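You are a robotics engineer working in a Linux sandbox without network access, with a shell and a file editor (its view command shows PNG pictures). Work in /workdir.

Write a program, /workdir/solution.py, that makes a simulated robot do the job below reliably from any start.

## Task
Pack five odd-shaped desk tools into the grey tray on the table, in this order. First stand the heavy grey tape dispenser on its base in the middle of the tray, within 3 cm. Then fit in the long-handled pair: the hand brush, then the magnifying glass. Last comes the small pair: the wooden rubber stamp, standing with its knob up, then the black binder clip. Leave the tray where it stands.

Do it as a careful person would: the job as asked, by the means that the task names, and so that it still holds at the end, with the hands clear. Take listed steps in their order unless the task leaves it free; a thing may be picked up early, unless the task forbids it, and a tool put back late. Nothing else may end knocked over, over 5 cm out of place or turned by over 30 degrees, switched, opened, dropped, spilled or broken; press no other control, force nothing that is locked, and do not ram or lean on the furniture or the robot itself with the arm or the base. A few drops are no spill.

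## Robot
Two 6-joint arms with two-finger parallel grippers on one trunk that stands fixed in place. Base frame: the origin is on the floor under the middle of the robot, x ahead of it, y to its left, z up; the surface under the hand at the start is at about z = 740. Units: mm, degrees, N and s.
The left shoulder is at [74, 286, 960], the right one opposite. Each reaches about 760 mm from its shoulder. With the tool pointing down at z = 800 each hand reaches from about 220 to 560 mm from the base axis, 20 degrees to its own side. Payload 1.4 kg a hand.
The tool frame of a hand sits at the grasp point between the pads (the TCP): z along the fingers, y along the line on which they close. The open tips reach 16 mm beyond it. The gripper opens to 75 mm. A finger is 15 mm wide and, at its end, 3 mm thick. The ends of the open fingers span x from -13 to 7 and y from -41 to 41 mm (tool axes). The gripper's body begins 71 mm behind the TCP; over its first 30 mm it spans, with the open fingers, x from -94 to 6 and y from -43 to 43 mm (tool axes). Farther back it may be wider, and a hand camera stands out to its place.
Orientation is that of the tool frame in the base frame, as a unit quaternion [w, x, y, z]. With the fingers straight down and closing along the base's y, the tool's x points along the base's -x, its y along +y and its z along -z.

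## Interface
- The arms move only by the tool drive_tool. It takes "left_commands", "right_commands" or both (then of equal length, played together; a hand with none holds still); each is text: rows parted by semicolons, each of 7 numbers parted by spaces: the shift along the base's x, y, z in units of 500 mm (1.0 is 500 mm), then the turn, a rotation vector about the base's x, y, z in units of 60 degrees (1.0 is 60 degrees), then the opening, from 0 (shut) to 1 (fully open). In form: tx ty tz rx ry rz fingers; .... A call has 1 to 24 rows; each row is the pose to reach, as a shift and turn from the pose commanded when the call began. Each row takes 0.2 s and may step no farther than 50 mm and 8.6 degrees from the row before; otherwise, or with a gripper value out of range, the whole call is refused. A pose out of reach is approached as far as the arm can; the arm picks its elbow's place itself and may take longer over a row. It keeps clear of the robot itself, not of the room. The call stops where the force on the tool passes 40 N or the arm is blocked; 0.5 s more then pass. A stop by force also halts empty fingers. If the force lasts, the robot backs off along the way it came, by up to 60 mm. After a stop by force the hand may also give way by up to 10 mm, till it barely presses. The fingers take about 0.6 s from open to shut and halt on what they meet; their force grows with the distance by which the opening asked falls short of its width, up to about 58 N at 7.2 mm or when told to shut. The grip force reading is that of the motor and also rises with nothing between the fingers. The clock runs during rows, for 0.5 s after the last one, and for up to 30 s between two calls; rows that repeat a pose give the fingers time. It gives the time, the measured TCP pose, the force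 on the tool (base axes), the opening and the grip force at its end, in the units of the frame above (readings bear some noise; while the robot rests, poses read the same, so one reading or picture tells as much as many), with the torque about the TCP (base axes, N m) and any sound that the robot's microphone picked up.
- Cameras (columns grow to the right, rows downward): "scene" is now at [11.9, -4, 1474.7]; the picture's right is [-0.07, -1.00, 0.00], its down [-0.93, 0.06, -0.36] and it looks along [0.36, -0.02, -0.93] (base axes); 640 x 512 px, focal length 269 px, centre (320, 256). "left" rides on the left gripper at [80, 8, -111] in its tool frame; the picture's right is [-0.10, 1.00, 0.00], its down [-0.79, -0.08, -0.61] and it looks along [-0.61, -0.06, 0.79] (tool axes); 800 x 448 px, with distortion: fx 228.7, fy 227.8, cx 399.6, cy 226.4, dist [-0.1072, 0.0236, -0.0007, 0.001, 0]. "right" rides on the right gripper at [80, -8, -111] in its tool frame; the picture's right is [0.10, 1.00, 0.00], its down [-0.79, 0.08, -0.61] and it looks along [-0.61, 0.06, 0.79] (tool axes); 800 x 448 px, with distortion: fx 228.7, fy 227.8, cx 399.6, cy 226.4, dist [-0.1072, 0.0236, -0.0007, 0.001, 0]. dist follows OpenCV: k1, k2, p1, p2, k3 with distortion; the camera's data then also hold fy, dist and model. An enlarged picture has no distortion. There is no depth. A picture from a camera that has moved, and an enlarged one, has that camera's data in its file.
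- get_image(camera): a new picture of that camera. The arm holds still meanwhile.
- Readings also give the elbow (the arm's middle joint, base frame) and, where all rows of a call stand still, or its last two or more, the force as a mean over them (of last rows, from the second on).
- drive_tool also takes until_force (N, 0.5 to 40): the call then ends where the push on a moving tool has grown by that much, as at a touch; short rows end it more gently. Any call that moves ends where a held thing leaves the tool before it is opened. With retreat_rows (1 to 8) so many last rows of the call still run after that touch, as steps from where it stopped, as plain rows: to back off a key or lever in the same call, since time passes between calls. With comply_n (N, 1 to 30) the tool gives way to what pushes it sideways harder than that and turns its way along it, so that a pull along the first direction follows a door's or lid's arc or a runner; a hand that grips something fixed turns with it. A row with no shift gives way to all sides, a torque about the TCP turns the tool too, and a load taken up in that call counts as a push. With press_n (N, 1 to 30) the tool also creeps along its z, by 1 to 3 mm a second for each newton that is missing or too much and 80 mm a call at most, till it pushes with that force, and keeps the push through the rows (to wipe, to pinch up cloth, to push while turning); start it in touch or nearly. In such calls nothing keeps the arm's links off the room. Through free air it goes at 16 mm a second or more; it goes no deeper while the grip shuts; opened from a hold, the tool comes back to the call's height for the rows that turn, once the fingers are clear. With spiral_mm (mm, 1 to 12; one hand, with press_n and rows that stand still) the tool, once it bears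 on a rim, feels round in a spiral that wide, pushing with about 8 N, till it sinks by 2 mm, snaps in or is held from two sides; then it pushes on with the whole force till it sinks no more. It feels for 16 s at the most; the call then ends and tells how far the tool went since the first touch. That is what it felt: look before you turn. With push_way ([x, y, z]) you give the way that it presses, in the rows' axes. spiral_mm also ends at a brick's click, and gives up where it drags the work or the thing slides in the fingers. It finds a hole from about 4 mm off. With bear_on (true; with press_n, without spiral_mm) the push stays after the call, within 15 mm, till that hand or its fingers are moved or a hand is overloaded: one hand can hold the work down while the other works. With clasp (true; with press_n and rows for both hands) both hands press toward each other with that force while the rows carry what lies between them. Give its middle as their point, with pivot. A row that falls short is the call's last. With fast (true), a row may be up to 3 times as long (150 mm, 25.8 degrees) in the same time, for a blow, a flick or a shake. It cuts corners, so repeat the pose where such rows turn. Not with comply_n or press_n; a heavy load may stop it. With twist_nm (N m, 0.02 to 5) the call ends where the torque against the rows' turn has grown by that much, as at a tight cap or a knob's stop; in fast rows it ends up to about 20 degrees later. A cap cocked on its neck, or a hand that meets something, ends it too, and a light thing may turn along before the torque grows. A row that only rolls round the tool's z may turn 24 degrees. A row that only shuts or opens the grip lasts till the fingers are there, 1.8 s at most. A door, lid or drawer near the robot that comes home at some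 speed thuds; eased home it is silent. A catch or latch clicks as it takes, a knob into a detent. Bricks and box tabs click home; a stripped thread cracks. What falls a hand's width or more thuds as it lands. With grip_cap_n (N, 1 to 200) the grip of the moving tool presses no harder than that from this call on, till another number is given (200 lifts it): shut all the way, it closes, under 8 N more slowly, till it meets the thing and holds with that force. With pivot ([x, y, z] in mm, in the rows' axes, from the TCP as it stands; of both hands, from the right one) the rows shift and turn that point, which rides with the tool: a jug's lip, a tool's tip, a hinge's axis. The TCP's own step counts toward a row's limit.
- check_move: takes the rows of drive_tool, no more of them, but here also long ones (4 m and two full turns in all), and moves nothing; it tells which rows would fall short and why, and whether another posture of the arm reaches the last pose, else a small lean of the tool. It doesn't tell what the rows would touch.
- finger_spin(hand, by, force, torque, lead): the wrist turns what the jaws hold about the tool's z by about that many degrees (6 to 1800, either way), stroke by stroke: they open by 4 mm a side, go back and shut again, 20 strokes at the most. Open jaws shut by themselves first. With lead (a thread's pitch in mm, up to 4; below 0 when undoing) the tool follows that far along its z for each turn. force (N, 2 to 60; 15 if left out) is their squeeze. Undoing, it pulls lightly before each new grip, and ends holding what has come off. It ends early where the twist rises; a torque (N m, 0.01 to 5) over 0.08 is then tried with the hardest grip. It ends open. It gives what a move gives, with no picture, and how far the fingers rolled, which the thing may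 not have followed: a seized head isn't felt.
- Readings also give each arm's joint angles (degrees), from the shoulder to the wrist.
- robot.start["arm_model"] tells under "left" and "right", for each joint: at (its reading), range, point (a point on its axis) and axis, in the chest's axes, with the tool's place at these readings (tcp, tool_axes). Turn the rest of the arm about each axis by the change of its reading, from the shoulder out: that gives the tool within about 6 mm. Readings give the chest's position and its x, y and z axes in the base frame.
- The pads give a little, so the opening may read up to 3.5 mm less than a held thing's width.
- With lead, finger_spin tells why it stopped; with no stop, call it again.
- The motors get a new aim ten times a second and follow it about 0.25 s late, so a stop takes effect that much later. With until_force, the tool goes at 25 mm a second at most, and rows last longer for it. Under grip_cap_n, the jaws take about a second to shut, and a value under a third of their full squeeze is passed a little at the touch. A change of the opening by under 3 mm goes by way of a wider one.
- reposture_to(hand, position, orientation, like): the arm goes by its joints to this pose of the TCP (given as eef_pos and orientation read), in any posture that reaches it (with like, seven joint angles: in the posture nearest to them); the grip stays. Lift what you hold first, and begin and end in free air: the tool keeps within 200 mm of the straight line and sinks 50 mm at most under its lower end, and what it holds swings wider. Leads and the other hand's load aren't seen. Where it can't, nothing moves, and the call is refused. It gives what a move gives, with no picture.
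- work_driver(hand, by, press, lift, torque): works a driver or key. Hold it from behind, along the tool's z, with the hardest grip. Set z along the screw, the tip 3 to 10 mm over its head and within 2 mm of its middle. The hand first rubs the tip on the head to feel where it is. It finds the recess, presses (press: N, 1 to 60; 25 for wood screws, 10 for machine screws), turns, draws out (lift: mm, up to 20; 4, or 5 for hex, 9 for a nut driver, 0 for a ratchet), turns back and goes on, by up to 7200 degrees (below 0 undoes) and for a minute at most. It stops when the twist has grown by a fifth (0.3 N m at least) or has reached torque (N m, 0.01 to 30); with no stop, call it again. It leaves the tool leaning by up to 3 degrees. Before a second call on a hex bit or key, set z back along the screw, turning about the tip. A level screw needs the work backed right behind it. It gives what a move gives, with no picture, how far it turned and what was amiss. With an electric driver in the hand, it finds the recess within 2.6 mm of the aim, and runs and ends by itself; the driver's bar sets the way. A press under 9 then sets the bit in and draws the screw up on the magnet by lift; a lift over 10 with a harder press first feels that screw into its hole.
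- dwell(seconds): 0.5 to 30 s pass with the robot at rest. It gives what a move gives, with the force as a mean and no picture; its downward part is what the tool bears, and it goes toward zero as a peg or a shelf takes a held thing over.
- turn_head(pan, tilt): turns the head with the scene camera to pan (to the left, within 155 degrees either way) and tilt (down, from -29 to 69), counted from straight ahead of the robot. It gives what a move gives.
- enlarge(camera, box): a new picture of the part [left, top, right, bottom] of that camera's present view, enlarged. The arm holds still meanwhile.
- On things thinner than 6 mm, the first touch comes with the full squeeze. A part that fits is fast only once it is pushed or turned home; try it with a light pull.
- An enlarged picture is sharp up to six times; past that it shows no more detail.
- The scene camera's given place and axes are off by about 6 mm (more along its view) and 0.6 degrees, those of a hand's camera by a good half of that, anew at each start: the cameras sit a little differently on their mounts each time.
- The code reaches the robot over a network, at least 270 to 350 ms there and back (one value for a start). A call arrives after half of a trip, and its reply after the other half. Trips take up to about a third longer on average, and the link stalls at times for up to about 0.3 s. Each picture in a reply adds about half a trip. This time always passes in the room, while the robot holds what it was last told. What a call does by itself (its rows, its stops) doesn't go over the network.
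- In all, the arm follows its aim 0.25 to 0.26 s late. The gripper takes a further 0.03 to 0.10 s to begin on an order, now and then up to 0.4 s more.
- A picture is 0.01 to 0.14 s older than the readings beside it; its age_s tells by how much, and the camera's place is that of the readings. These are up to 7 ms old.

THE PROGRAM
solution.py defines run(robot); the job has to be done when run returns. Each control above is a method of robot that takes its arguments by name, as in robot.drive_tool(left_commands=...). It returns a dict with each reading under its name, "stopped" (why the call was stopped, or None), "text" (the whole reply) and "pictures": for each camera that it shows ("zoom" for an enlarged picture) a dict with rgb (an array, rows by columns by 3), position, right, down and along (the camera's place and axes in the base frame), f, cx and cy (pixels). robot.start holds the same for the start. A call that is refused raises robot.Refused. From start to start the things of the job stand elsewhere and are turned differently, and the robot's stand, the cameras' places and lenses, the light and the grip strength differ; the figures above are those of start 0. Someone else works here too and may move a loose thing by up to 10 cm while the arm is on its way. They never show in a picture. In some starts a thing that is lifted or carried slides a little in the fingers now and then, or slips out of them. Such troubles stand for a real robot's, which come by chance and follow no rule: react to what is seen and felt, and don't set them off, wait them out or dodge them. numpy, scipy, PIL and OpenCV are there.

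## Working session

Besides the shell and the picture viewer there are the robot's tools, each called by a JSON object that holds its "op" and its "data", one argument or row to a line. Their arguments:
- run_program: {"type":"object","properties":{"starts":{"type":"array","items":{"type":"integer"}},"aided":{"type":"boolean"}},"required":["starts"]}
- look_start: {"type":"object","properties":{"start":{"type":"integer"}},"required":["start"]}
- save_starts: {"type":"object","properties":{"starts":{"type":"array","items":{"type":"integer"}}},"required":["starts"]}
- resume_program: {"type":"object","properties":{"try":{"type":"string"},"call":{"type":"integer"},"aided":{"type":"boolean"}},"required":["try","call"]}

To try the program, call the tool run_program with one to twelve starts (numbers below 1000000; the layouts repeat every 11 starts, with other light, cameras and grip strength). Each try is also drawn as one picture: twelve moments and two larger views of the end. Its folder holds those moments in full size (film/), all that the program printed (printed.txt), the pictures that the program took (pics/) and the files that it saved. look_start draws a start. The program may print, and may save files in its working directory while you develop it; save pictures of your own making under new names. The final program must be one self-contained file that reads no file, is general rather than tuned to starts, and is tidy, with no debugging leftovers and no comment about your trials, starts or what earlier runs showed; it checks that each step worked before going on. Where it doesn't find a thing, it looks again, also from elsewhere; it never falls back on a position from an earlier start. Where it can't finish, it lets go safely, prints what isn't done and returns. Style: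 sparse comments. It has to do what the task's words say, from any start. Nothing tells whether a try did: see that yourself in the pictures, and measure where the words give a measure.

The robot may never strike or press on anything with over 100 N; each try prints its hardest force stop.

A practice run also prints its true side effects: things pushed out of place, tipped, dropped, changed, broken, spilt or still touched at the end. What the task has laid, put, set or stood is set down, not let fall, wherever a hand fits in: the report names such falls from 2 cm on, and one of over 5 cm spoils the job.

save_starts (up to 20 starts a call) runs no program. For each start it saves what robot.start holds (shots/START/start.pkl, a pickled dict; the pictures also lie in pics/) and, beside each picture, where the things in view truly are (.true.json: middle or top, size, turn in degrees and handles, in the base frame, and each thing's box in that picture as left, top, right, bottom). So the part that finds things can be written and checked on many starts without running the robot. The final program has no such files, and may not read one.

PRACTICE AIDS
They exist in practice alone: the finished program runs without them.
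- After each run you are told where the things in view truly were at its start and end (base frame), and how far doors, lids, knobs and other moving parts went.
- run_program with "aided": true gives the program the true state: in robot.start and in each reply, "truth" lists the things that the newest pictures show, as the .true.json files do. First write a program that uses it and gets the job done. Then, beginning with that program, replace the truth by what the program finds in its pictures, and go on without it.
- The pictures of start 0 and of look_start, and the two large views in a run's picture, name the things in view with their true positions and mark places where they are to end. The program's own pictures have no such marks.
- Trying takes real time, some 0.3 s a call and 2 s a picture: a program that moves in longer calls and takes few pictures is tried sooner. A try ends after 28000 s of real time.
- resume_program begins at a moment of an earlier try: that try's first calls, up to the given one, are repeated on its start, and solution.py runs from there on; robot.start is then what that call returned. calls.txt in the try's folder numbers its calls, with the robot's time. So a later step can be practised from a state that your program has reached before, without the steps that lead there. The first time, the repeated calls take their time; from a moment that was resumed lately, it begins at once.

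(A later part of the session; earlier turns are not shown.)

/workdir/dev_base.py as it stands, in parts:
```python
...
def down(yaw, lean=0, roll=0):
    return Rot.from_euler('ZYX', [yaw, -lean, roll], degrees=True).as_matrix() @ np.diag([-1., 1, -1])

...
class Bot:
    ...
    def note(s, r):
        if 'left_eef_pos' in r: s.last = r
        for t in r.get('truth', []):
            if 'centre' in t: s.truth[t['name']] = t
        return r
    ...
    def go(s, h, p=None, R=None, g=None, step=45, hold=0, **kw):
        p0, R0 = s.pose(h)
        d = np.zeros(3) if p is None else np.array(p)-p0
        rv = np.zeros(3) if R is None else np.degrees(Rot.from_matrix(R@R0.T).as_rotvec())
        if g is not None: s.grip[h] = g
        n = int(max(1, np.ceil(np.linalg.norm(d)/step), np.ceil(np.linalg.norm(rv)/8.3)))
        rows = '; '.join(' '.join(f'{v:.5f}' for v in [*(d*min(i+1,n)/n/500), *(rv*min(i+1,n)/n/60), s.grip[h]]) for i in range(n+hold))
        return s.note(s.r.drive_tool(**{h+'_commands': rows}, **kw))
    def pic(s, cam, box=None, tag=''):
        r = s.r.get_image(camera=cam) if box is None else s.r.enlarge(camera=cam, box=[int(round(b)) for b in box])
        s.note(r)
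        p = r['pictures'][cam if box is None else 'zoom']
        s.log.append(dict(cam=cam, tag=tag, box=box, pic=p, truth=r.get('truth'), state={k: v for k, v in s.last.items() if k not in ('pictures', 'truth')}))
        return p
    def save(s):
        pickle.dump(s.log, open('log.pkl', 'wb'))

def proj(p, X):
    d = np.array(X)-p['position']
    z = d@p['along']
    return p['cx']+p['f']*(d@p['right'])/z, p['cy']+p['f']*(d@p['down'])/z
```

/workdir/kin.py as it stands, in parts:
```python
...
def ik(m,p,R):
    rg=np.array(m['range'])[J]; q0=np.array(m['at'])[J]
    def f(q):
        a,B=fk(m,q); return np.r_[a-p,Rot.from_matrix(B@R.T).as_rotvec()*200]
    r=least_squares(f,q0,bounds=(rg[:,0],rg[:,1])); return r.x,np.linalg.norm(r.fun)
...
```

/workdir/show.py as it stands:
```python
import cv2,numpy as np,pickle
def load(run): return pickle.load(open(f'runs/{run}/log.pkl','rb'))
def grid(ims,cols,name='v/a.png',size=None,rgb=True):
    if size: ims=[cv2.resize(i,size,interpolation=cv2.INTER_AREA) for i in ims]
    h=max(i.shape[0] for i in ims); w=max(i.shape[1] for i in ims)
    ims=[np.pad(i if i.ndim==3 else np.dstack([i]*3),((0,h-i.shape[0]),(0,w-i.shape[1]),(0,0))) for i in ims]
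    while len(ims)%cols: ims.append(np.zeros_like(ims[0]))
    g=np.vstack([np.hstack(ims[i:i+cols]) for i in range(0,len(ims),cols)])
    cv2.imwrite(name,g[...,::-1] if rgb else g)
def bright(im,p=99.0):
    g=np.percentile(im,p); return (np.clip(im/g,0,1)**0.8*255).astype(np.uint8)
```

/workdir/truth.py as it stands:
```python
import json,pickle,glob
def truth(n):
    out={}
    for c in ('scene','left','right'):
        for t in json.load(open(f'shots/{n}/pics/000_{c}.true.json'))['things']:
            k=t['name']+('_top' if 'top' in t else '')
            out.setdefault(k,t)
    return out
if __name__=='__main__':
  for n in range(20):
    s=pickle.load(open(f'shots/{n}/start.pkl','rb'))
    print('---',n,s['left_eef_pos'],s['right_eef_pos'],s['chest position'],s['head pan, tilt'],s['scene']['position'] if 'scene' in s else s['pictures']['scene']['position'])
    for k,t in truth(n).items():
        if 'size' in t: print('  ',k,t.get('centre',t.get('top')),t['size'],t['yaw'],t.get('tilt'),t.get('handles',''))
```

View /workdir/v/a.png

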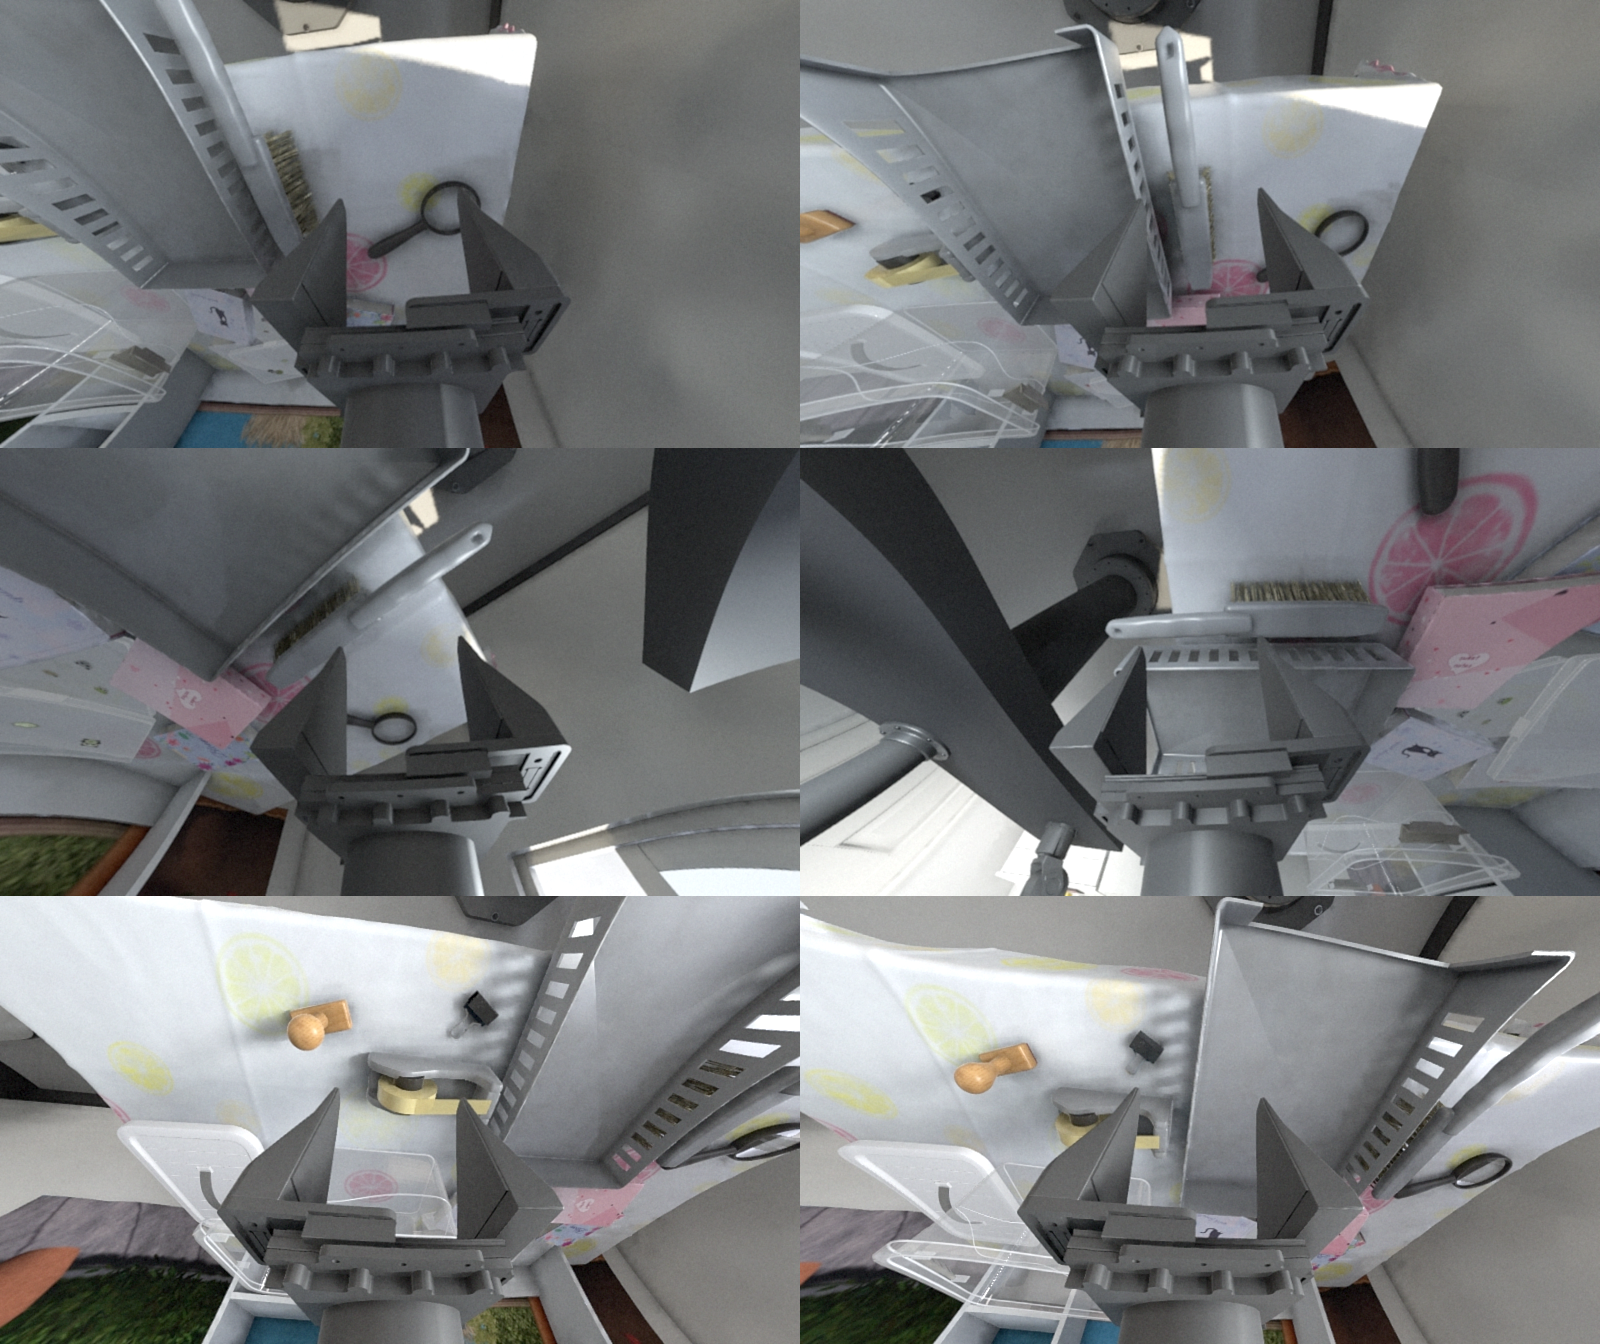

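View /workdir/v/b.png

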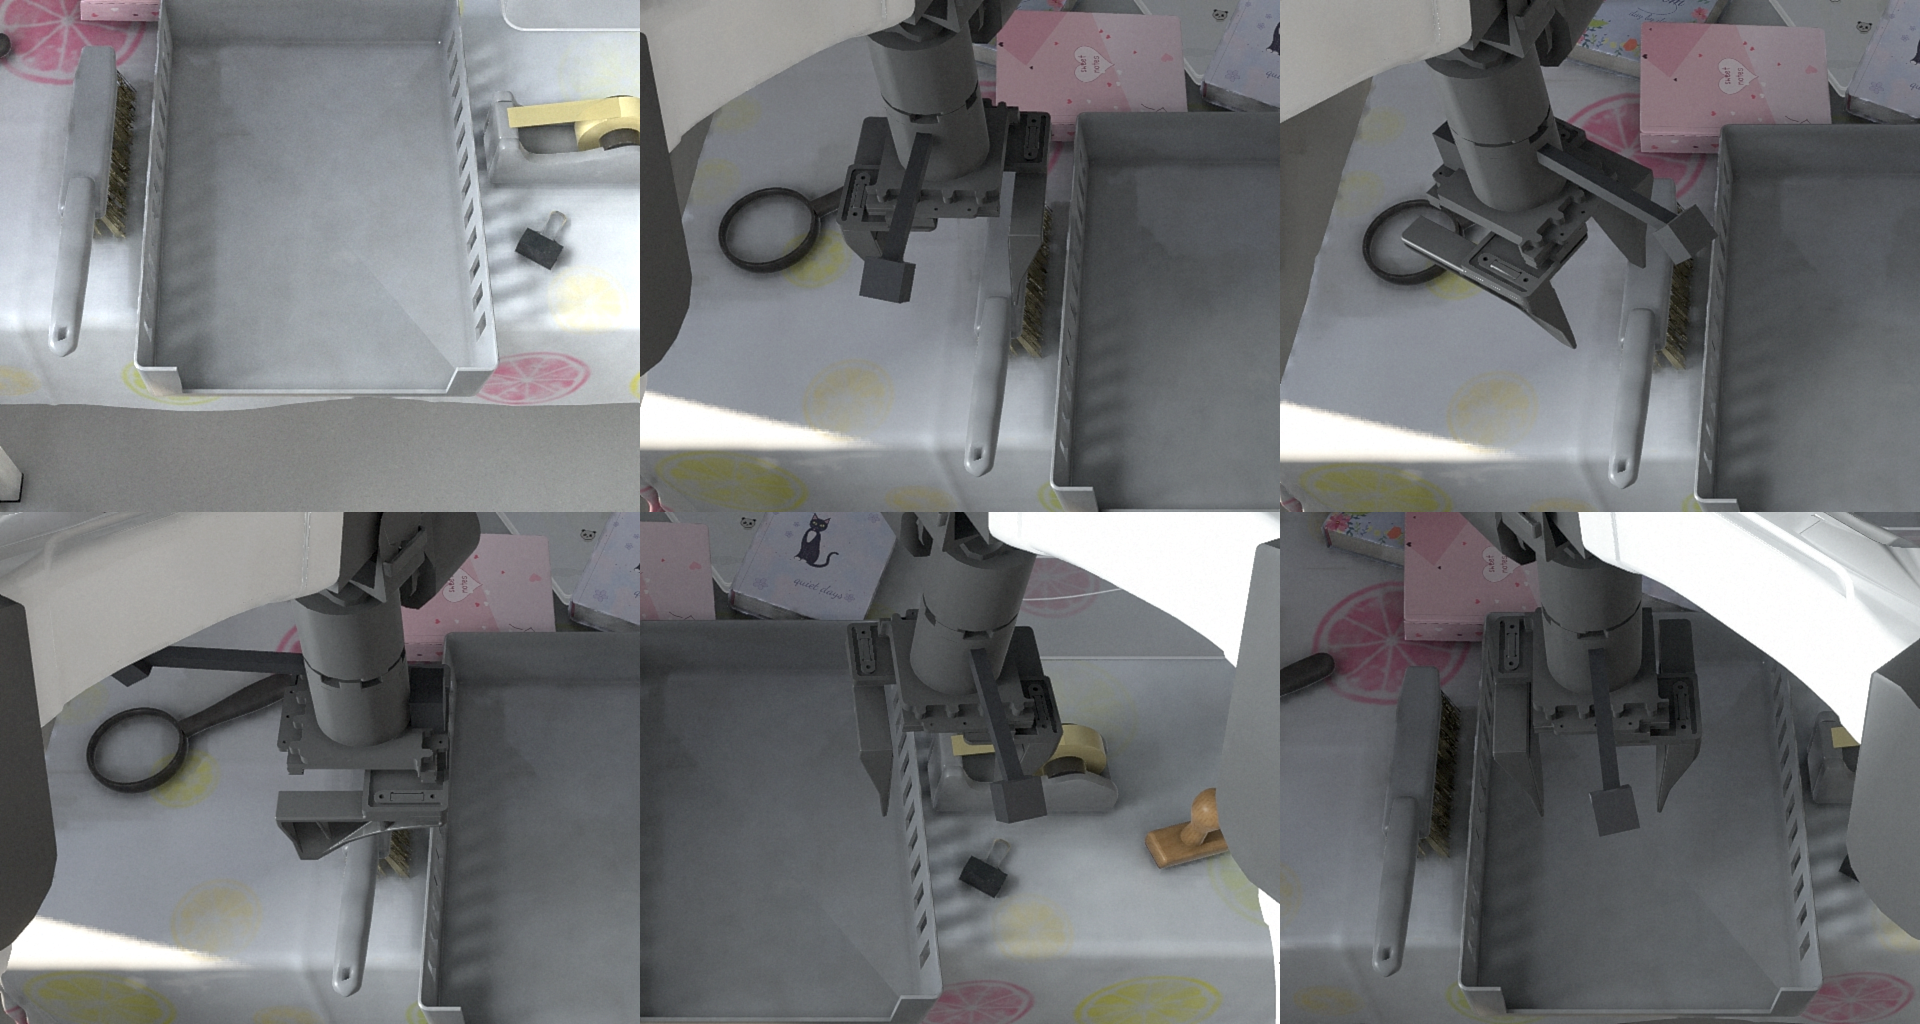

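```bash
cd /workdir; cat dev_base.py > solution.py; cat >> solution.py <<'E'
NAMES=['tape dispenser','hand brush','magnifying glass','rubber stamp','binder clip']
def run(robot):
    b = Bot(robot)
    b.go('left', [200, 520, 960], down(0)); b.go('right', [200, -520, 960], down(0))
    b.note(robot.turn_head(pan=0, tilt=60))
    p = b.pic('scene', tag='full')
    for u in (110, 320):
        b.pic('scene', [u, 170, u+213, 340], 'tile')
    T = dict(b.truth)
    for k in NAMES:
        u, v = proj(p, T[k]['centre'])
        b.pic('scene', [u-53, v-43, u+53, v+42], k)
    tc = T['letter tray']['centre'] if 'letter tray' in T else np.array(T['hand brush']['centre'])+[20,-175,0]
    u, v = proj(p, tc)
    b.pic('scene', [u-80, v-60, u+80, v+68], 'tray')
    rng = np.random.default_rng(int(abs(robot.start['left_eef_pos'][0])*10))
    for h, sg, ks in (('left', 1, NAMES[1:3]), ('right', -1, [NAMES[0]]+NAMES[3:])):
        for k in ks:
            c = np.array(T[k]['centre']); d = c[:2]-[60, 300*sg]
            az = np.degrees(np.arctan2(d[1], d[0])); r = np.linalg.norm(d)
            for yaw in (az+rng.uniform(-90,-20), az+rng.uniform(20,90)):
                tgt = np.r_[np.array([60, 300*sg])+d*min(1, 440/r), 885]
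                b.go(h, tgt, down(yaw)); b.go(h, tgt)
                q = b.pic(h, [0, 0, 800, 448], 'hand '+k)
                u, v = proj(q, c); w = 130 if k in NAMES[:3] else 70
                u = np.clip(u, w, 800-w); v = np.clip(v, w*.56, 448-w*.56)
                b.pic(h, [u-w, v-w*.56, u+w, v+w*.56], 'handzoom '+k)
                b.go(h, None, down(az))
        b.go(h, [330, 400*sg, 930], down(0))
        b.go(h, [200, 520*sg, 960], down(0))
    b.save()
E
```

```text
(no output)
```

{"op": "run_program", "data": {
  "starts": [22,23,24,25,26,27,28,29,30,31,32],
  "aided": true
}}

```text
start 22: the program ran to its end; ended at 79 s after 66 calls; force stops 0; side effects: none; picture: runs/004_start22/film.png
truly, at the start (base frame, mm): tape dispenser middle [431.0, -403.0, 776.0], turned -90.0 degrees; letter tray top [410.0, -33.0, 744.0], turned -90.0 degrees; hand brush middle [388.0, 145.0, 779.0], turned 0.0 degrees; magnifying glass middle [466.0, 290.0, 749.0], turned 71.0 degrees; rubber stamp middle [338.0, -398.0, 779.0], turned -66.0 degrees; binder clip middle [327.0, -212.0, 748.0], turned 108.0 degrees; letter tray middle [410.0, -33.0, 772.0], turned -90.0 degrees; left box latch middle [684.0, -163.0, 876.0], turned to 120.0 degrees (shut 0.0, open 120.0); storage box middle [684.0, -348.0, 822.0], turned -90.0 degrees; lilac notebook cover middle [700.0, -101.0, 778.0], turned to -0.0 degrees (shut 0.0, open 185.0)
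truly, at the end (base frame, mm): tape dispenser middle [431.0, -403.0, 776.0], turned -90.0 degrees; letter tray top [410.0, -33.0, 744.0], turned -90.0 degrees; hand brush middle [388.0, 145.0, 779.0], turned 0.0 degrees; magnifying glass middle [466.0, 290.0, 749.0], turned 71.0 degrees; rubber stamp middle [338.0, -398.0, 779.0], turned -66.0 degrees; binder clip middle [327.0, -212.0, 748.0], turned 108.0 degrees
truly, parts that move: left box latch turns from 0 (shut) to 120 (open) degrees: 120 at the start, 120 to 120 on the way, 120 at the end; lilac notebook cover turns from 0 (shut) to 185 (open) degrees: -0 at the start, -0 to -0 on the way, -0 at the end; pink notebook cover turns from 0 (shut) to 185 (open) degrees: -0 at the start, -0 to -0 on the way, -0 at the end; flowered notebook cover turns from 0 (shut) to 185 (open) degrees: -0 at the start, -0 to -0 on the way, -0 at the end; right box latch turns from 0 (shut) to 120 (open) degrees: 120 at the start, 120 to 120 on the way, 120 at the end

start 23: the program ran to its end; ended at 90 s after 66 calls; force stops 0; side effects: none; picture: runs/004_start23/film.png
truly, at the start (base frame, mm): tape dispenser middle [515.0, -421.0, 776.0], turned -90.0 degrees; letter tray top [460.0, -33.0, 744.0], turned -90.0 degrees; hand brush middle [438.0, 124.0, 779.0], turned 0.0 degrees; magnifying glass middle [457.0, 347.0, 749.0], turned -31.0 degrees; rubber stamp middle [527.0, -297.0, 779.0], turned -60.0 degrees; binder clip middle [462.0, -203.0, 748.0], turned -143.0 degrees; letter tray middle [460.0, -33.0, 772.0], turned -90.0 degrees; pink notebook cover middle [704.0, 87.0, 785.0], turned to -0.0 degrees (shut 0.0, open 185.0); pink notebook middle [704.0, 89.0, 771.0],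 turned 4.0 degrees
truly, at the end (base frame, mm): tape dispenser middle [515.0, -421.0, 776.0], turned -90.0 degrees; letter tray top [460.0, -33.0, 744.0], turned -90.0 degrees; hand brush middle [438.0, 124.0, 779.0], turned 0.0 degrees; magnifying glass middle [457.0, 347.0, 749.0], turned -31.0 degrees; rubber stamp middle [527.0, -297.0, 779.0], turned -60.0 degrees; binder clip middle [462.0, -203.0, 748.0], turned -143.0 degrees
truly, parts that move: pink notebook cover turns from 0 (shut) to 185 (open) degrees: -0 at the start, -0 to -0 on the way, -0 at the end; lilac notebook cover turns from 0 (shut) to 185 (open) degrees: -0 at the start, -0 to -0 on the way, -0 at the end; left box latch turns from 0 (shut) to 120 (open) degrees: 120 at the start, 120 to 120 on the way, 120 at the end; flowered notebook cover turns from 0 (shut) to 185 (open) degrees: -0 at the start, -0 to -0 on the way, -0 at the end; right box latch turns from 0 (shut) to 120 (open) degrees: 120 at the start, 120 to 120 on the way, 120 at the end; four-sticker case lid turns from 0 (shut) to 175 (open) degrees: -0 at the start, -0 to -0 on the way, -0 at the end

start 24: the program ran to its end; ended at 82 s after 66 calls; force stops 0; side effects: none; picture: runs/004_start24/film.png
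truly, at the start (base frame, mm): tape dispenser middle [419.0, -373.0, 776.0], turned -90.0 degrees; letter tray top [366.0, 13.0, 744.0], turned -89.0 degrees; hand brush middle [338.0, 195.0, 779.0], turned 0.0 degrees; magnifying glass middle [342.0, 314.0, 749.0], turned 156.0 degrees; rubber stamp middle [338.0, -274.0, 779.0], turned -144.0 degrees; binder clip middle [300.0, -180.0, 748.0], turned -49.0 degrees; letter tray middle [366.0, 13.0, 772.0], turned -89.0 degrees; left box latch middle [634.0, -113.0, 876.0], turned to 120.0 degrees (shut 0.0, open 120.0); pink notebook cover middle [604.0, 137.0, 785.0], turned to -0.0 degrees (shut 0.0, open 185.0); pink notebook middle [604.0, 139.0, 771.0], turned 4.0 degrees; storage box middle [634.0, -298.0, 822.0], turned -90.0 degrees; lilac notebook cover middle [650.0, -51.0, 778.0], turned to -0.0 degrees (shut 0.0, open 185.0); lilac notebook middle [652.0, -50.0, 764.0], turned -111.0 degrees
truly, at the end (base frame, mm): tape dispenser middle [419.0, -373.0, 776.0], turned -90.0 degrees; letter tray top [366.0, 13.0, 744.0], turned -89.0 degrees; hand brush middle [338.0, 195.0, 779.0], turned 0.0 degrees; magnifying glass middle [342.0, 314.0, 749.0], turned 156.0 degrees; rubber stamp middle [338.0, -274.0, 779.0], turned -144.0 degrees; binder clip middle [300.0, -180.0, 748.0], turned -49.0 degrees; right box latch middle [634.0, -483.0, 876.0], turned to 120.0 degrees (shut 0.0, open 120.0)
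truly, parts that move: left box latch turns from 0 (shut) to 120 (open) degrees: 120 at the start, 120 to 120 on the way, 120 at the end; pink notebook cover turns from 0 (shut) to 185 (open) degrees: -0 at the start, -0 to -0 on the way, -0 at the end; lilac notebook cover turns from 0 (shut) to 185 (open) degrees: -0 at the start, -0 to -0 on the way, -0 at the end; right box latch turns from 0 (shut) to 120 (open) degrees: 120 at the start, 120 to 120 on the way, 120 at the end; flowered notebook cover turns from 0 (shut) to 185 (open) degrees: -0 at the start, -0 to -0 on the way, -0 at the end

start 25: the program ran to its end; ended at 86 s after 66 calls; force stops 0; side effects: none; picture: runs/004_start25/film.png
truly, at the start (base frame, mm): tape dispenser middle [442.0, -325.0, 776.0], turned -90.0 degrees; letter tray top [410.0, 17.0, 744.0], turned -90.0 degrees; hand brush middle [388.0, 195.0, 779.0], turned 0.0 degrees; magnifying glass middle [406.0, 420.0, 749.0], turned 19.0 degrees; rubber stamp middle [324.0, -313.0, 779.0], turned -130.0 degrees; binder clip middle [417.0, -166.0, 748.0], turned -127.0 degrees; letter tray middle [410.0, 17.0, 772.0], turned -90.0 degrees; left box latch middle [684.0, -113.0, 876.0], turned to 120.0 degrees (shut 0.0, open 120.0); storage box middle [684.0, -298.0, 822.0], turned -90.0 degrees; pink notebook cover middle [654.0, 137.0, 785.0], turned to -0.0 degrees (shut 0.0, open 185.0); pink notebook middle [654.0, 139.0, 771.0], turned 4.0 degrees; lilac notebook cover middle [700.0, -51.0, 778.0], turned to -0.0 degrees (shut 0.0, open 185.0); right box latch middle [684.0, -483.0, 876.0], turned to 120.0 degrees (shut 0.0, open 120.0); lilac notebook middle [702.0, -50.0, 764.0], turned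 -111.0 degrees
truly, at the end (base frame, mm): tape dispenser middle [442.0, -325.0, 776.0], turned -90.0 degrees; letter tray top [410.0, 17.0, 744.0], turned -90.0 degrees; hand brush middle [388.0, 195.0, 779.0], turned 0.0 degrees; magnifying glass middle [406.0, 420.0, 749.0], turned 19.0 degrees; rubber stamp middle [324.0, -313.0, 779.0], turned -130.0 degrees; binder clip middle [417.0, -166.0, 748.0], turned -127.0 degrees
truly, parts that move: left box latch turns from 0 (shut) to 120 (open) degrees: 120 at the start, 120 to 120 on the way, 120 at the end; pink notebook cover turns from 0 (shut) to 185 (open) degrees: -0 at the start, -0 to -0 on the way, -0 at the end; lilac notebook cover turns from 0 (shut) to 185 (open) degrees: -0 at the start, -0 to -0 on the way, -0 at the end; right box latch turns from 0 (shut) to 120 (open) degrees: 120 at the start, 120 to 120 on the way, 120 at the end; flowered notebook cover turns from 0 (shut) to 185 (open) degrees: -0 at the start, -0 to -0 on the way, -0 at the end; four-sticker case lid turns from 0 (shut) to 175 (open) degrees: -0 at the start, -0 to -0 on the way, -0 at the end

start 26: the program ran to its end; ended at 90 s after 66 calls; force stops 0; side effects: none; picture: runs/004_start26/film.png
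truly, at the start (base frame, mm): tape dispenser middle [516.0, -362.0, 776.0], turned -90.0 degrees; letter tray top [410.0, 17.0, 744.0], turned -90.0 degrees; hand brush middle [388.0, 195.0, 779.0], turned 0.0 degrees; magnifying glass middle [466.0, 372.0, 749.0], turned 153.0 degrees; rubber stamp middle [348.0, -391.0, 779.0], turned 38.0 degrees; binder clip middle [400.0, -166.0, 748.0], turned 112.0 degrees; letter tray middle [410.0, 17.0, 772.0], turned -90.0 degrees; pink notebook cover middle [654.0, 137.0, 785.0], turned to -0.0 degrees (shut 0.0, open 185.0); pink notebook middle [654.0, 139.0, 771.0], turned 4.0 degrees; right box latch middle [684.0, -483.0, 876.0], turned to 120.0 degrees (shut 0.0, open 120.0)
truly, at the end (base frame, mm): tape dispenser middle [516.0, -362.0, 776.0], turned -90.0 degrees; letter tray top [410.0, 17.0, 744.0], turned -90.0 degrees; hand brush middle [388.0, 195.0, 779.0], turned 0.0 degrees; magnifying glass middle [466.0, 372.0, 749.0], turned 153.0 degrees; rubber stamp middle [348.0, -391.0, 779.0], turned 38.0 degrees; binder clip middle [400.0, -166.0, 748.0], turned 112.0 degrees
truly, parts that move: pink notebook cover turns from 0 (shut) to 185 (open) degrees: -0 at the start, -0 to -0 on the way, -0 at the end; right box latch turns from 0 (shut) to 120 (open) degrees: 120 at the start, 120 to 120 on the way, 120 at the end; lilac notebook cover turns from 0 (shut) to 185 (open) degrees: -0 at the start, -0 to -0 on the way, -0 at the end; flowered notebook cover turns from 0 (shut) to 185 (open) degrees: -0 at the start, -0 to -0 on the way, -0 at the end; left box latch turns from 0 (shut) to 120 (open) degrees: 120 at the start, 120 to 120 on the way, 120 at the end; four-sticker case lid turns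 from 0 (shut) to 175 (open) degrees: -0 at the start, -0 to -0 on the way, -0 at the end

start 27: the program ran to its end; ended at 86 s after 66 calls; force stops 0; side effects: none; picture: runs/004_start27/film.png
truly, at the start (base frame, mm): tape dispenser middle [469.0, -364.0, 776.0], turned -90.0 degrees; letter tray top [360.0, 17.0, 744.0], turned -90.0 degrees; hand brush middle [339.0, 178.0, 779.0], turned -1.0 degrees; magnifying glass middle [368.0, 429.0, 749.0], turned 3.0 degrees; rubber stamp middle [311.0, -333.0, 779.0], turned -154.0 degrees; binder clip middle [386.0, -212.0, 748.0], turned -11.0 degrees; letter tray middle [360.0, 17.0, 772.0], turned -90.0 degrees; left box latch middle [634.0, -113.0, 876.0], turned to 120.0 degrees (shut 0.0, open 120.0); pink notebook cover middle [604.0, 137.0, 785.0], turned to -0.0 degrees (shut 0.0, open 185.0); storage box middle [634.0, -298.0, 822.0], turned -90.0 degrees; pink notebook middle [604.0, 139.0, 771.0], turned 4.0 degrees; lilac notebook cover middle [650.0, -51.0, 778.0], turned to -0.0 degrees (shut 0.0, open 185.0); lilac notebook middle [652.0, -50.0, 764.0], turned -111.0 degrees; right box latch middle [634.0, -483.0, 876.0], turned to 120.0 degrees (shut 0.0, open 120.0)
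truly, at the end (base frame, mm): tape dispenser middle [469.0, -364.0, 776.0], turned -90.0 degrees; letter tray top [360.0, 17.0, 744.0], turned -90.0 degrees; hand brush middle [339.0, 178.0, 779.0], turned -1.0 degrees; magnifying glass middle [368.0, 429.0, 749.0], turned 3.0 degrees; rubber stamp middle [311.0, -333.0, 779.0], turned -154.0 degrees; binder clip middle [386.0, -212.0, 748.0], turned -11.0 degrees
truly, parts that move: left box latch turns from 0 (shut) to 120 (open) degrees: 120 at the start, 120 to 120 on the way, 120 at the end; pink notebook cover turns from 0 (shut) to 185 (open) degrees: -0 at the start, -0 to -0 on the way, -0 at the end; lilac notebook cover turns from 0 (shut) to 185 (open) degrees: -0 at the start, -0 to -0 on the way, -0 at the end; right box latch turns from 0 (shut) to 120 (open) degrees: 120 at the start, 120 to 120 on the way, 120 at the end; flowered notebook cover turns from 0 (shut) to 185 (open) degrees: -0 at the start, -0 to -0 on the way, -0 at the end; four-sticker case lid turns from 0 (shut) to 175 (open) degrees: -0 at the start, -0 to -0 on the way, -0 at the end

start 28: the program ran to its end; ended at 82 s after 66 calls; force stops 0; side effects: none; picture: runs/004_start28/film.png
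truly, at the start (base frame, mm): tape dispenser middle [507.0, -272.0, 776.0], turned -90.0 degrees; letter tray top [410.0, 17.0, 744.0], turned -90.0 degrees; hand brush middle [389.0, 197.0, 779.0], turned 9.0 degrees; magnifying glass middle [561.0, 343.0, 749.0], turned -163.0 degrees; rubber stamp middle [356.0, -340.0, 779.0], turned 36.0 degrees; binder clip middle [452.0, -154.0, 748.0], turned 49.0 degrees; letter tray middle [410.0, 17.0, 772.0], turned -90.0 degrees; pink notebook cover middle [654.0, 137.0, 785.0], turned to -0.0 degrees (shut 0.0, open 185.0); pink notebook middle [654.0, 139.0, 771.0], turned 4.0 degrees; right box latch middle [684.0, -483.0, 876.0], turned to 120.0 degrees (shut 0.0, open 120.0); left box latch middle [684.0, -113.0, 876.0], turned to 120.0 degrees (shut 0.0, open 120.0)
truly, at the end (base frame, mm): tape dispenser middle [507.0, -272.0, 776.0], turned -90.0 degrees; letter tray top [410.0, 17.0, 744.0], turned -90.0 degrees; hand brush middle [389.0, 197.0, 779.0], turned 9.0 degrees; magnifying glass middle [561.0, 343.0, 749.0], turned -163.0 degrees; rubber stamp middle [356.0, -340.0, 779.0], turned 36.0 degrees; binder clip middle [452.0, -154.0, 748.0], turned 49.0 degrees
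truly, parts that move: pink notebook cover turns from 0 (shut) to 185 (open) degrees: -0 at the start, -0 to -0 on the way, -0 at the end; right box latch turns from 0 (shut) to 120 (open) degrees: 120 at the start, 120 to 120 on the way, 120 at the end; left box latch turns from 0 (shut) to 120 (open) degrees: 120 at the start, 120 to 120 on the way, 120 at the end; flowered notebook cover turns from 0 (shut) to 185 (open) degrees: -0 at the start, -0 to -0 on the way, -0 at the end; lilac notebook cover turns from 0 (shut) to 185 (open) degrees: -0 at the start, -0 to -0 on the way, -0 at the end; four-sticker case lid turns from 0 (shut) to 175 (open) degrees: -0 at the start, -0 to -0 on the way, -0 at the end

start 29: the program ran to its end; ended at 85 s after 66 calls; force stops 0; side effects: none; picture: runs/004_start29/film.png
truly, at the start (base frame, mm): tape dispenser middle [506.0, -257.0, 776.0], turned -90.0 degrees; letter tray top [460.0, -33.0, 744.0], turned -90.0 degrees; hand brush middle [438.0, 145.0, 779.0], turned 0.0 degrees; magnifying glass middle [576.0, 317.0, 749.0], turned 121.0 degrees; rubber stamp middle [444.0, -385.0, 779.0], turned 106.0 degrees; binder clip middle [427.0, -224.0, 748.0], turned -123.0 degrees; letter tray middle [460.0, -33.0, 772.0], turned -90.0 degrees; pink notebook cover middle [704.0, 87.0, 785.0], turned to -0.0 degrees (shut 0.0, open 185.0); pink notebook middle [704.0, 89.0, 771.0], turned 4.0 degrees
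truly, at the end (base frame, mm): tape dispenser middle [506.0, -257.0, 776.0], turned -90.0 degrees; letter tray top [460.0, -33.0, 744.0], turned -90.0 degrees; hand brush middle [438.0, 145.0, 779.0], turned 0.0 degrees; magnifying glass middle [576.0, 317.0, 749.0], turned 121.0 degrees; rubber stamp middle [444.0, -385.0, 779.0], turned 106.0 degrees; binder clip middle [427.0, -224.0, 748.0], turned -123.0 degrees
truly, parts that move: pink notebook cover turns from 0 (shut) to 185 (open) degrees: -0 at the start, -0 to -0 on the way, -0 at the end; flowered notebook cover turns from 0 (shut) to 185 (open) degrees: -0 at the start, -0 to -0 on the way, -0 at the end; lilac notebook cover turns from 0 (shut) to 185 (open) degrees: -0 at the start, -0 to -0 on the way, -0 at the end; left box latch turns from 0 (shut) to 120 (open) degrees: 120 at the start, 120 to 120 on the way, 120 at the end; right box latch turns from 0 (shut) to 120 (open) degrees: 120 at the start, 120 to 120 on the way, 120 at the end; four-sticker case lid turns from 0 (shut) to 175 (open) degrees: -0 at the start, -0 to -0 on the way, -0 at the end

start 30: the program ran to its end; ended at 83 s after 66 calls; force stops 0; side effects: none; picture: runs/004_start30/film.png
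truly, at the start (base frame, mm): tape dispenser middle [441.0, -243.0, 776.0], turned -90.0 degrees; letter tray top [410.0, 17.0, 744.0], turned -90.0 degrees; hand brush middle [390.0, 197.0, 779.0], turned -3.0 degrees; magnifying glass middle [451.0, 363.0, 749.0], turned 24.0 degrees; rubber stamp middle [355.0, -185.0, 779.0], turned 84.0 degrees; binder clip middle [332.0, -276.0, 748.0], turned -2.0 degrees; letter tray middle [410.0, 17.0, 772.0], turned -90.0 degrees; left box latch middle [684.0, -113.0, 876.0], turned to 120.0 degrees (shut 0.0, open 120.0); pink notebook cover middle [654.0, 137.0, 785.0], turned to -0.0 degrees (shut 0.0, open 185.0); storage box middle [684.0, -298.0, 822.0], turned -90.0 degrees; pink notebook middle [654.0, 139.0, 771.0], turned 4.0 degrees; lilac notebook cover middle [700.0, -51.0, 778.0], turned to -0.0 degrees (shut 0.0, open 185.0); lilac notebook middle [702.0, -50.0, 764.0], turned -111.0 degrees
truly, at the end (base frame, mm): tape dispenser middle [404.0, -297.0, 776.0], turned -91.0 degrees; letter tray top [410.0, 17.0, 744.0], turned -90.0 degrees; hand brush middle [390.0, 197.0, 779.0], turned -3.0 degrees; magnifying glass middle [451.0, 363.0, 749.0], turned 24.0 degrees; rubber stamp middle [355.0, -185.0, 779.0], turned 84.0 degrees; binder clip middle [332.0, -276.0, 748.0], turned -2.0 degrees
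truly, parts that move: left box latch turns from 0 (shut) to 120 (open) degrees: 120 at the start, 120 to 120 on the way, 120 at the end; pink notebook cover turns from 0 (shut) to 185 (open) degrees: -0 at the start, -0 to -0 on the way, -0 at the end; lilac notebook cover turns from 0 (shut) to 185 (open) degrees: -0 at the start, -0 to -0 on the way, -0 at the end; flowered notebook cover turns from 0 (shut) to 185 (open) degrees: -0 at the start, -0 to -0 on the way, -0 at the end; right box latch turns from 0 (shut) to 120 (open) degrees: 120 at the start, 120 to 120 on the way, 120 at the end; four-sticker case lid turns from 0 (shut) to 175 (open) degrees: -0 at the start, -0 to -0 on the way, -0 at the end

start 31: the program ran to its end; ended at 81 s after 66 calls; force stops 0; side effects: none; picture: runs/004_start31/film.png
truly, at the start (base frame, mm): tape dispenser middle [460.0, -322.0, 776.0], turned -90.0 degrees; letter tray top [410.0, -33.0, 744.0], turned -90.0 degrees; hand brush middle [394.0, 122.0, 779.0], turned -2.0 degrees; magnifying glass middle [344.0, 319.0, 749.0], turned -103.0 degrees; rubber stamp middle [322.0, -360.0, 779.0], turned -70.0 degrees; binder clip middle [386.0, -217.0, 748.0], turned -166.0 degrees; letter tray middle [410.0, -33.0, 772.0], turned -90.0 degrees; pink notebook cover middle [654.0, 87.0, 785.0], turned to -0.0 degrees (shut 0.0, open 185.0); pink notebook middle [654.0, 89.0, 771.0], turned 4.0 degrees
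truly, at the end (base frame, mm): tape dispenser middle [460.0, -322.0, 776.0], turned -90.0 degrees; letter tray top [410.0, -33.0, 744.0], turned -90.0 degrees; hand brush middle [394.0, 122.0, 779.0], turned -2.0 degrees; magnifying glass middle [344.0, 319.0, 749.0], turned -103.0 degrees; rubber stamp middle [322.0, -360.0, 779.0], turned -70.0 degrees; binder clip middle [386.0, -217.0, 748.0], turned -166.0 degrees
truly, parts that move: pink notebook cover turns from 0 (shut) to 185 (open) degrees: -0 at the start, -0 to -0 on the way, -0 at the end; lilac notebook cover turns from 0 (shut) to 185 (open) degrees: -0 at the start, -0 to -0 on the way, -0 at the end; left box latch turns from 0 (shut) to 120 (open) degrees: 120 at the start, 120 to 120 on the way, 120 at the end; flowered notebook cover turns from 0 (shut) to 185 (open) degrees: -0 at the start, -0 to -0 on the way, -0 at the end; right box latch turns from 0 (shut) to 120 (open) degrees: 120 at the start, 120 to 120 on the way, 120 at the end; four-sticker case lid turns from 0 (shut) to 175 (open) degrees: -0 at the start, -0 to -0 on the way, -0 at the end

start 32: the program ran to its end; ended at 87 s after 66 calls; force stops 0; side effects: none; picture: runs/004_start32/film.png
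truly, at the start (base frame, mm): tape dispenser middle [552.0, -267.0, 776.0], turned -90.0 degrees; letter tray top [460.0, -33.0, 744.0], turned -90.0 degrees; hand brush middle [438.0, 145.0, 779.0], turned 0.0 degrees; magnifying glass middle [554.0, 304.0, 749.0], turned 43.0 degrees; rubber stamp middle [478.0, -255.0, 779.0], turned -95.0 degrees; binder clip middle [373.0, -298.0, 748.0], turned -176.0 degrees; letter tray middle [460.0, -33.0, 772.0], turned -90.0 degrees
truly, at the end (base frame, mm): tape dispenser middle [552.0, -267.0, 776.0], turned -90.0 degrees; letter tray top [460.0, -33.0, 744.0], turned -90.0 degrees; hand brush middle [438.0, 145.0, 779.0], turned 0.0 degrees; magnifying glass middle [554.0, 304.0, 749.0], turned 43.0 degrees; rubber stamp middle [478.0, -255.0, 779.0], turned -95.0 degrees; binder clip middle [373.0, -298.0, 748.0], turned -176.0 degrees
truly, parts that move: pink notebook cover turns from 0 (shut) to 185 (open) degrees: -0 at the start, -0 to -0 on the way, -0 at the end; flowered notebook cover turns from 0 (shut) to 185 (open) degrees: -0 at the start, -0 to -0 on the way, -0 at the end; lilac notebook cover turns from 0 (shut) to 185 (open) degrees: -0 at the start, -0 to -0 on the way, -0 at the end; left box latch turns from 0 (shut) to 120 (open) degrees: 120 at the start, 120 to 120 on the way, 120 at the end; right box latch turns from 0 (shut) to 120 (open) degrees: 120 at the start, 120 to 120 on the way, 120 at the end; four-sticker case lid turns from 0 (shut) to 175 (open) degrees: -0 at the start, -0 to -0 on the way, -0 at the end
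```

```bash
cd /workdir
python3 -c "
from show import *
A={n:load(f'004_start{n}') for n in range(22,33)}
def crop(l,k,w=1):
    return bright(l['pic']['rgb'])
ims=[bright(l['pic']['rgb']) for n in (22,23,25,28) for l in A[n] if l['tag']=='handzoom tape dispenser']
grid(ims,2,size=(720,403))
ims=[bright(l['pic']['rgb']) for n in (22,23,25,28) for l in A[n] if l['tag']=='handzoom hand brush']
grid(ims,2,'v/b.png',size=(720,403))
"
```

```text
(no output)
```

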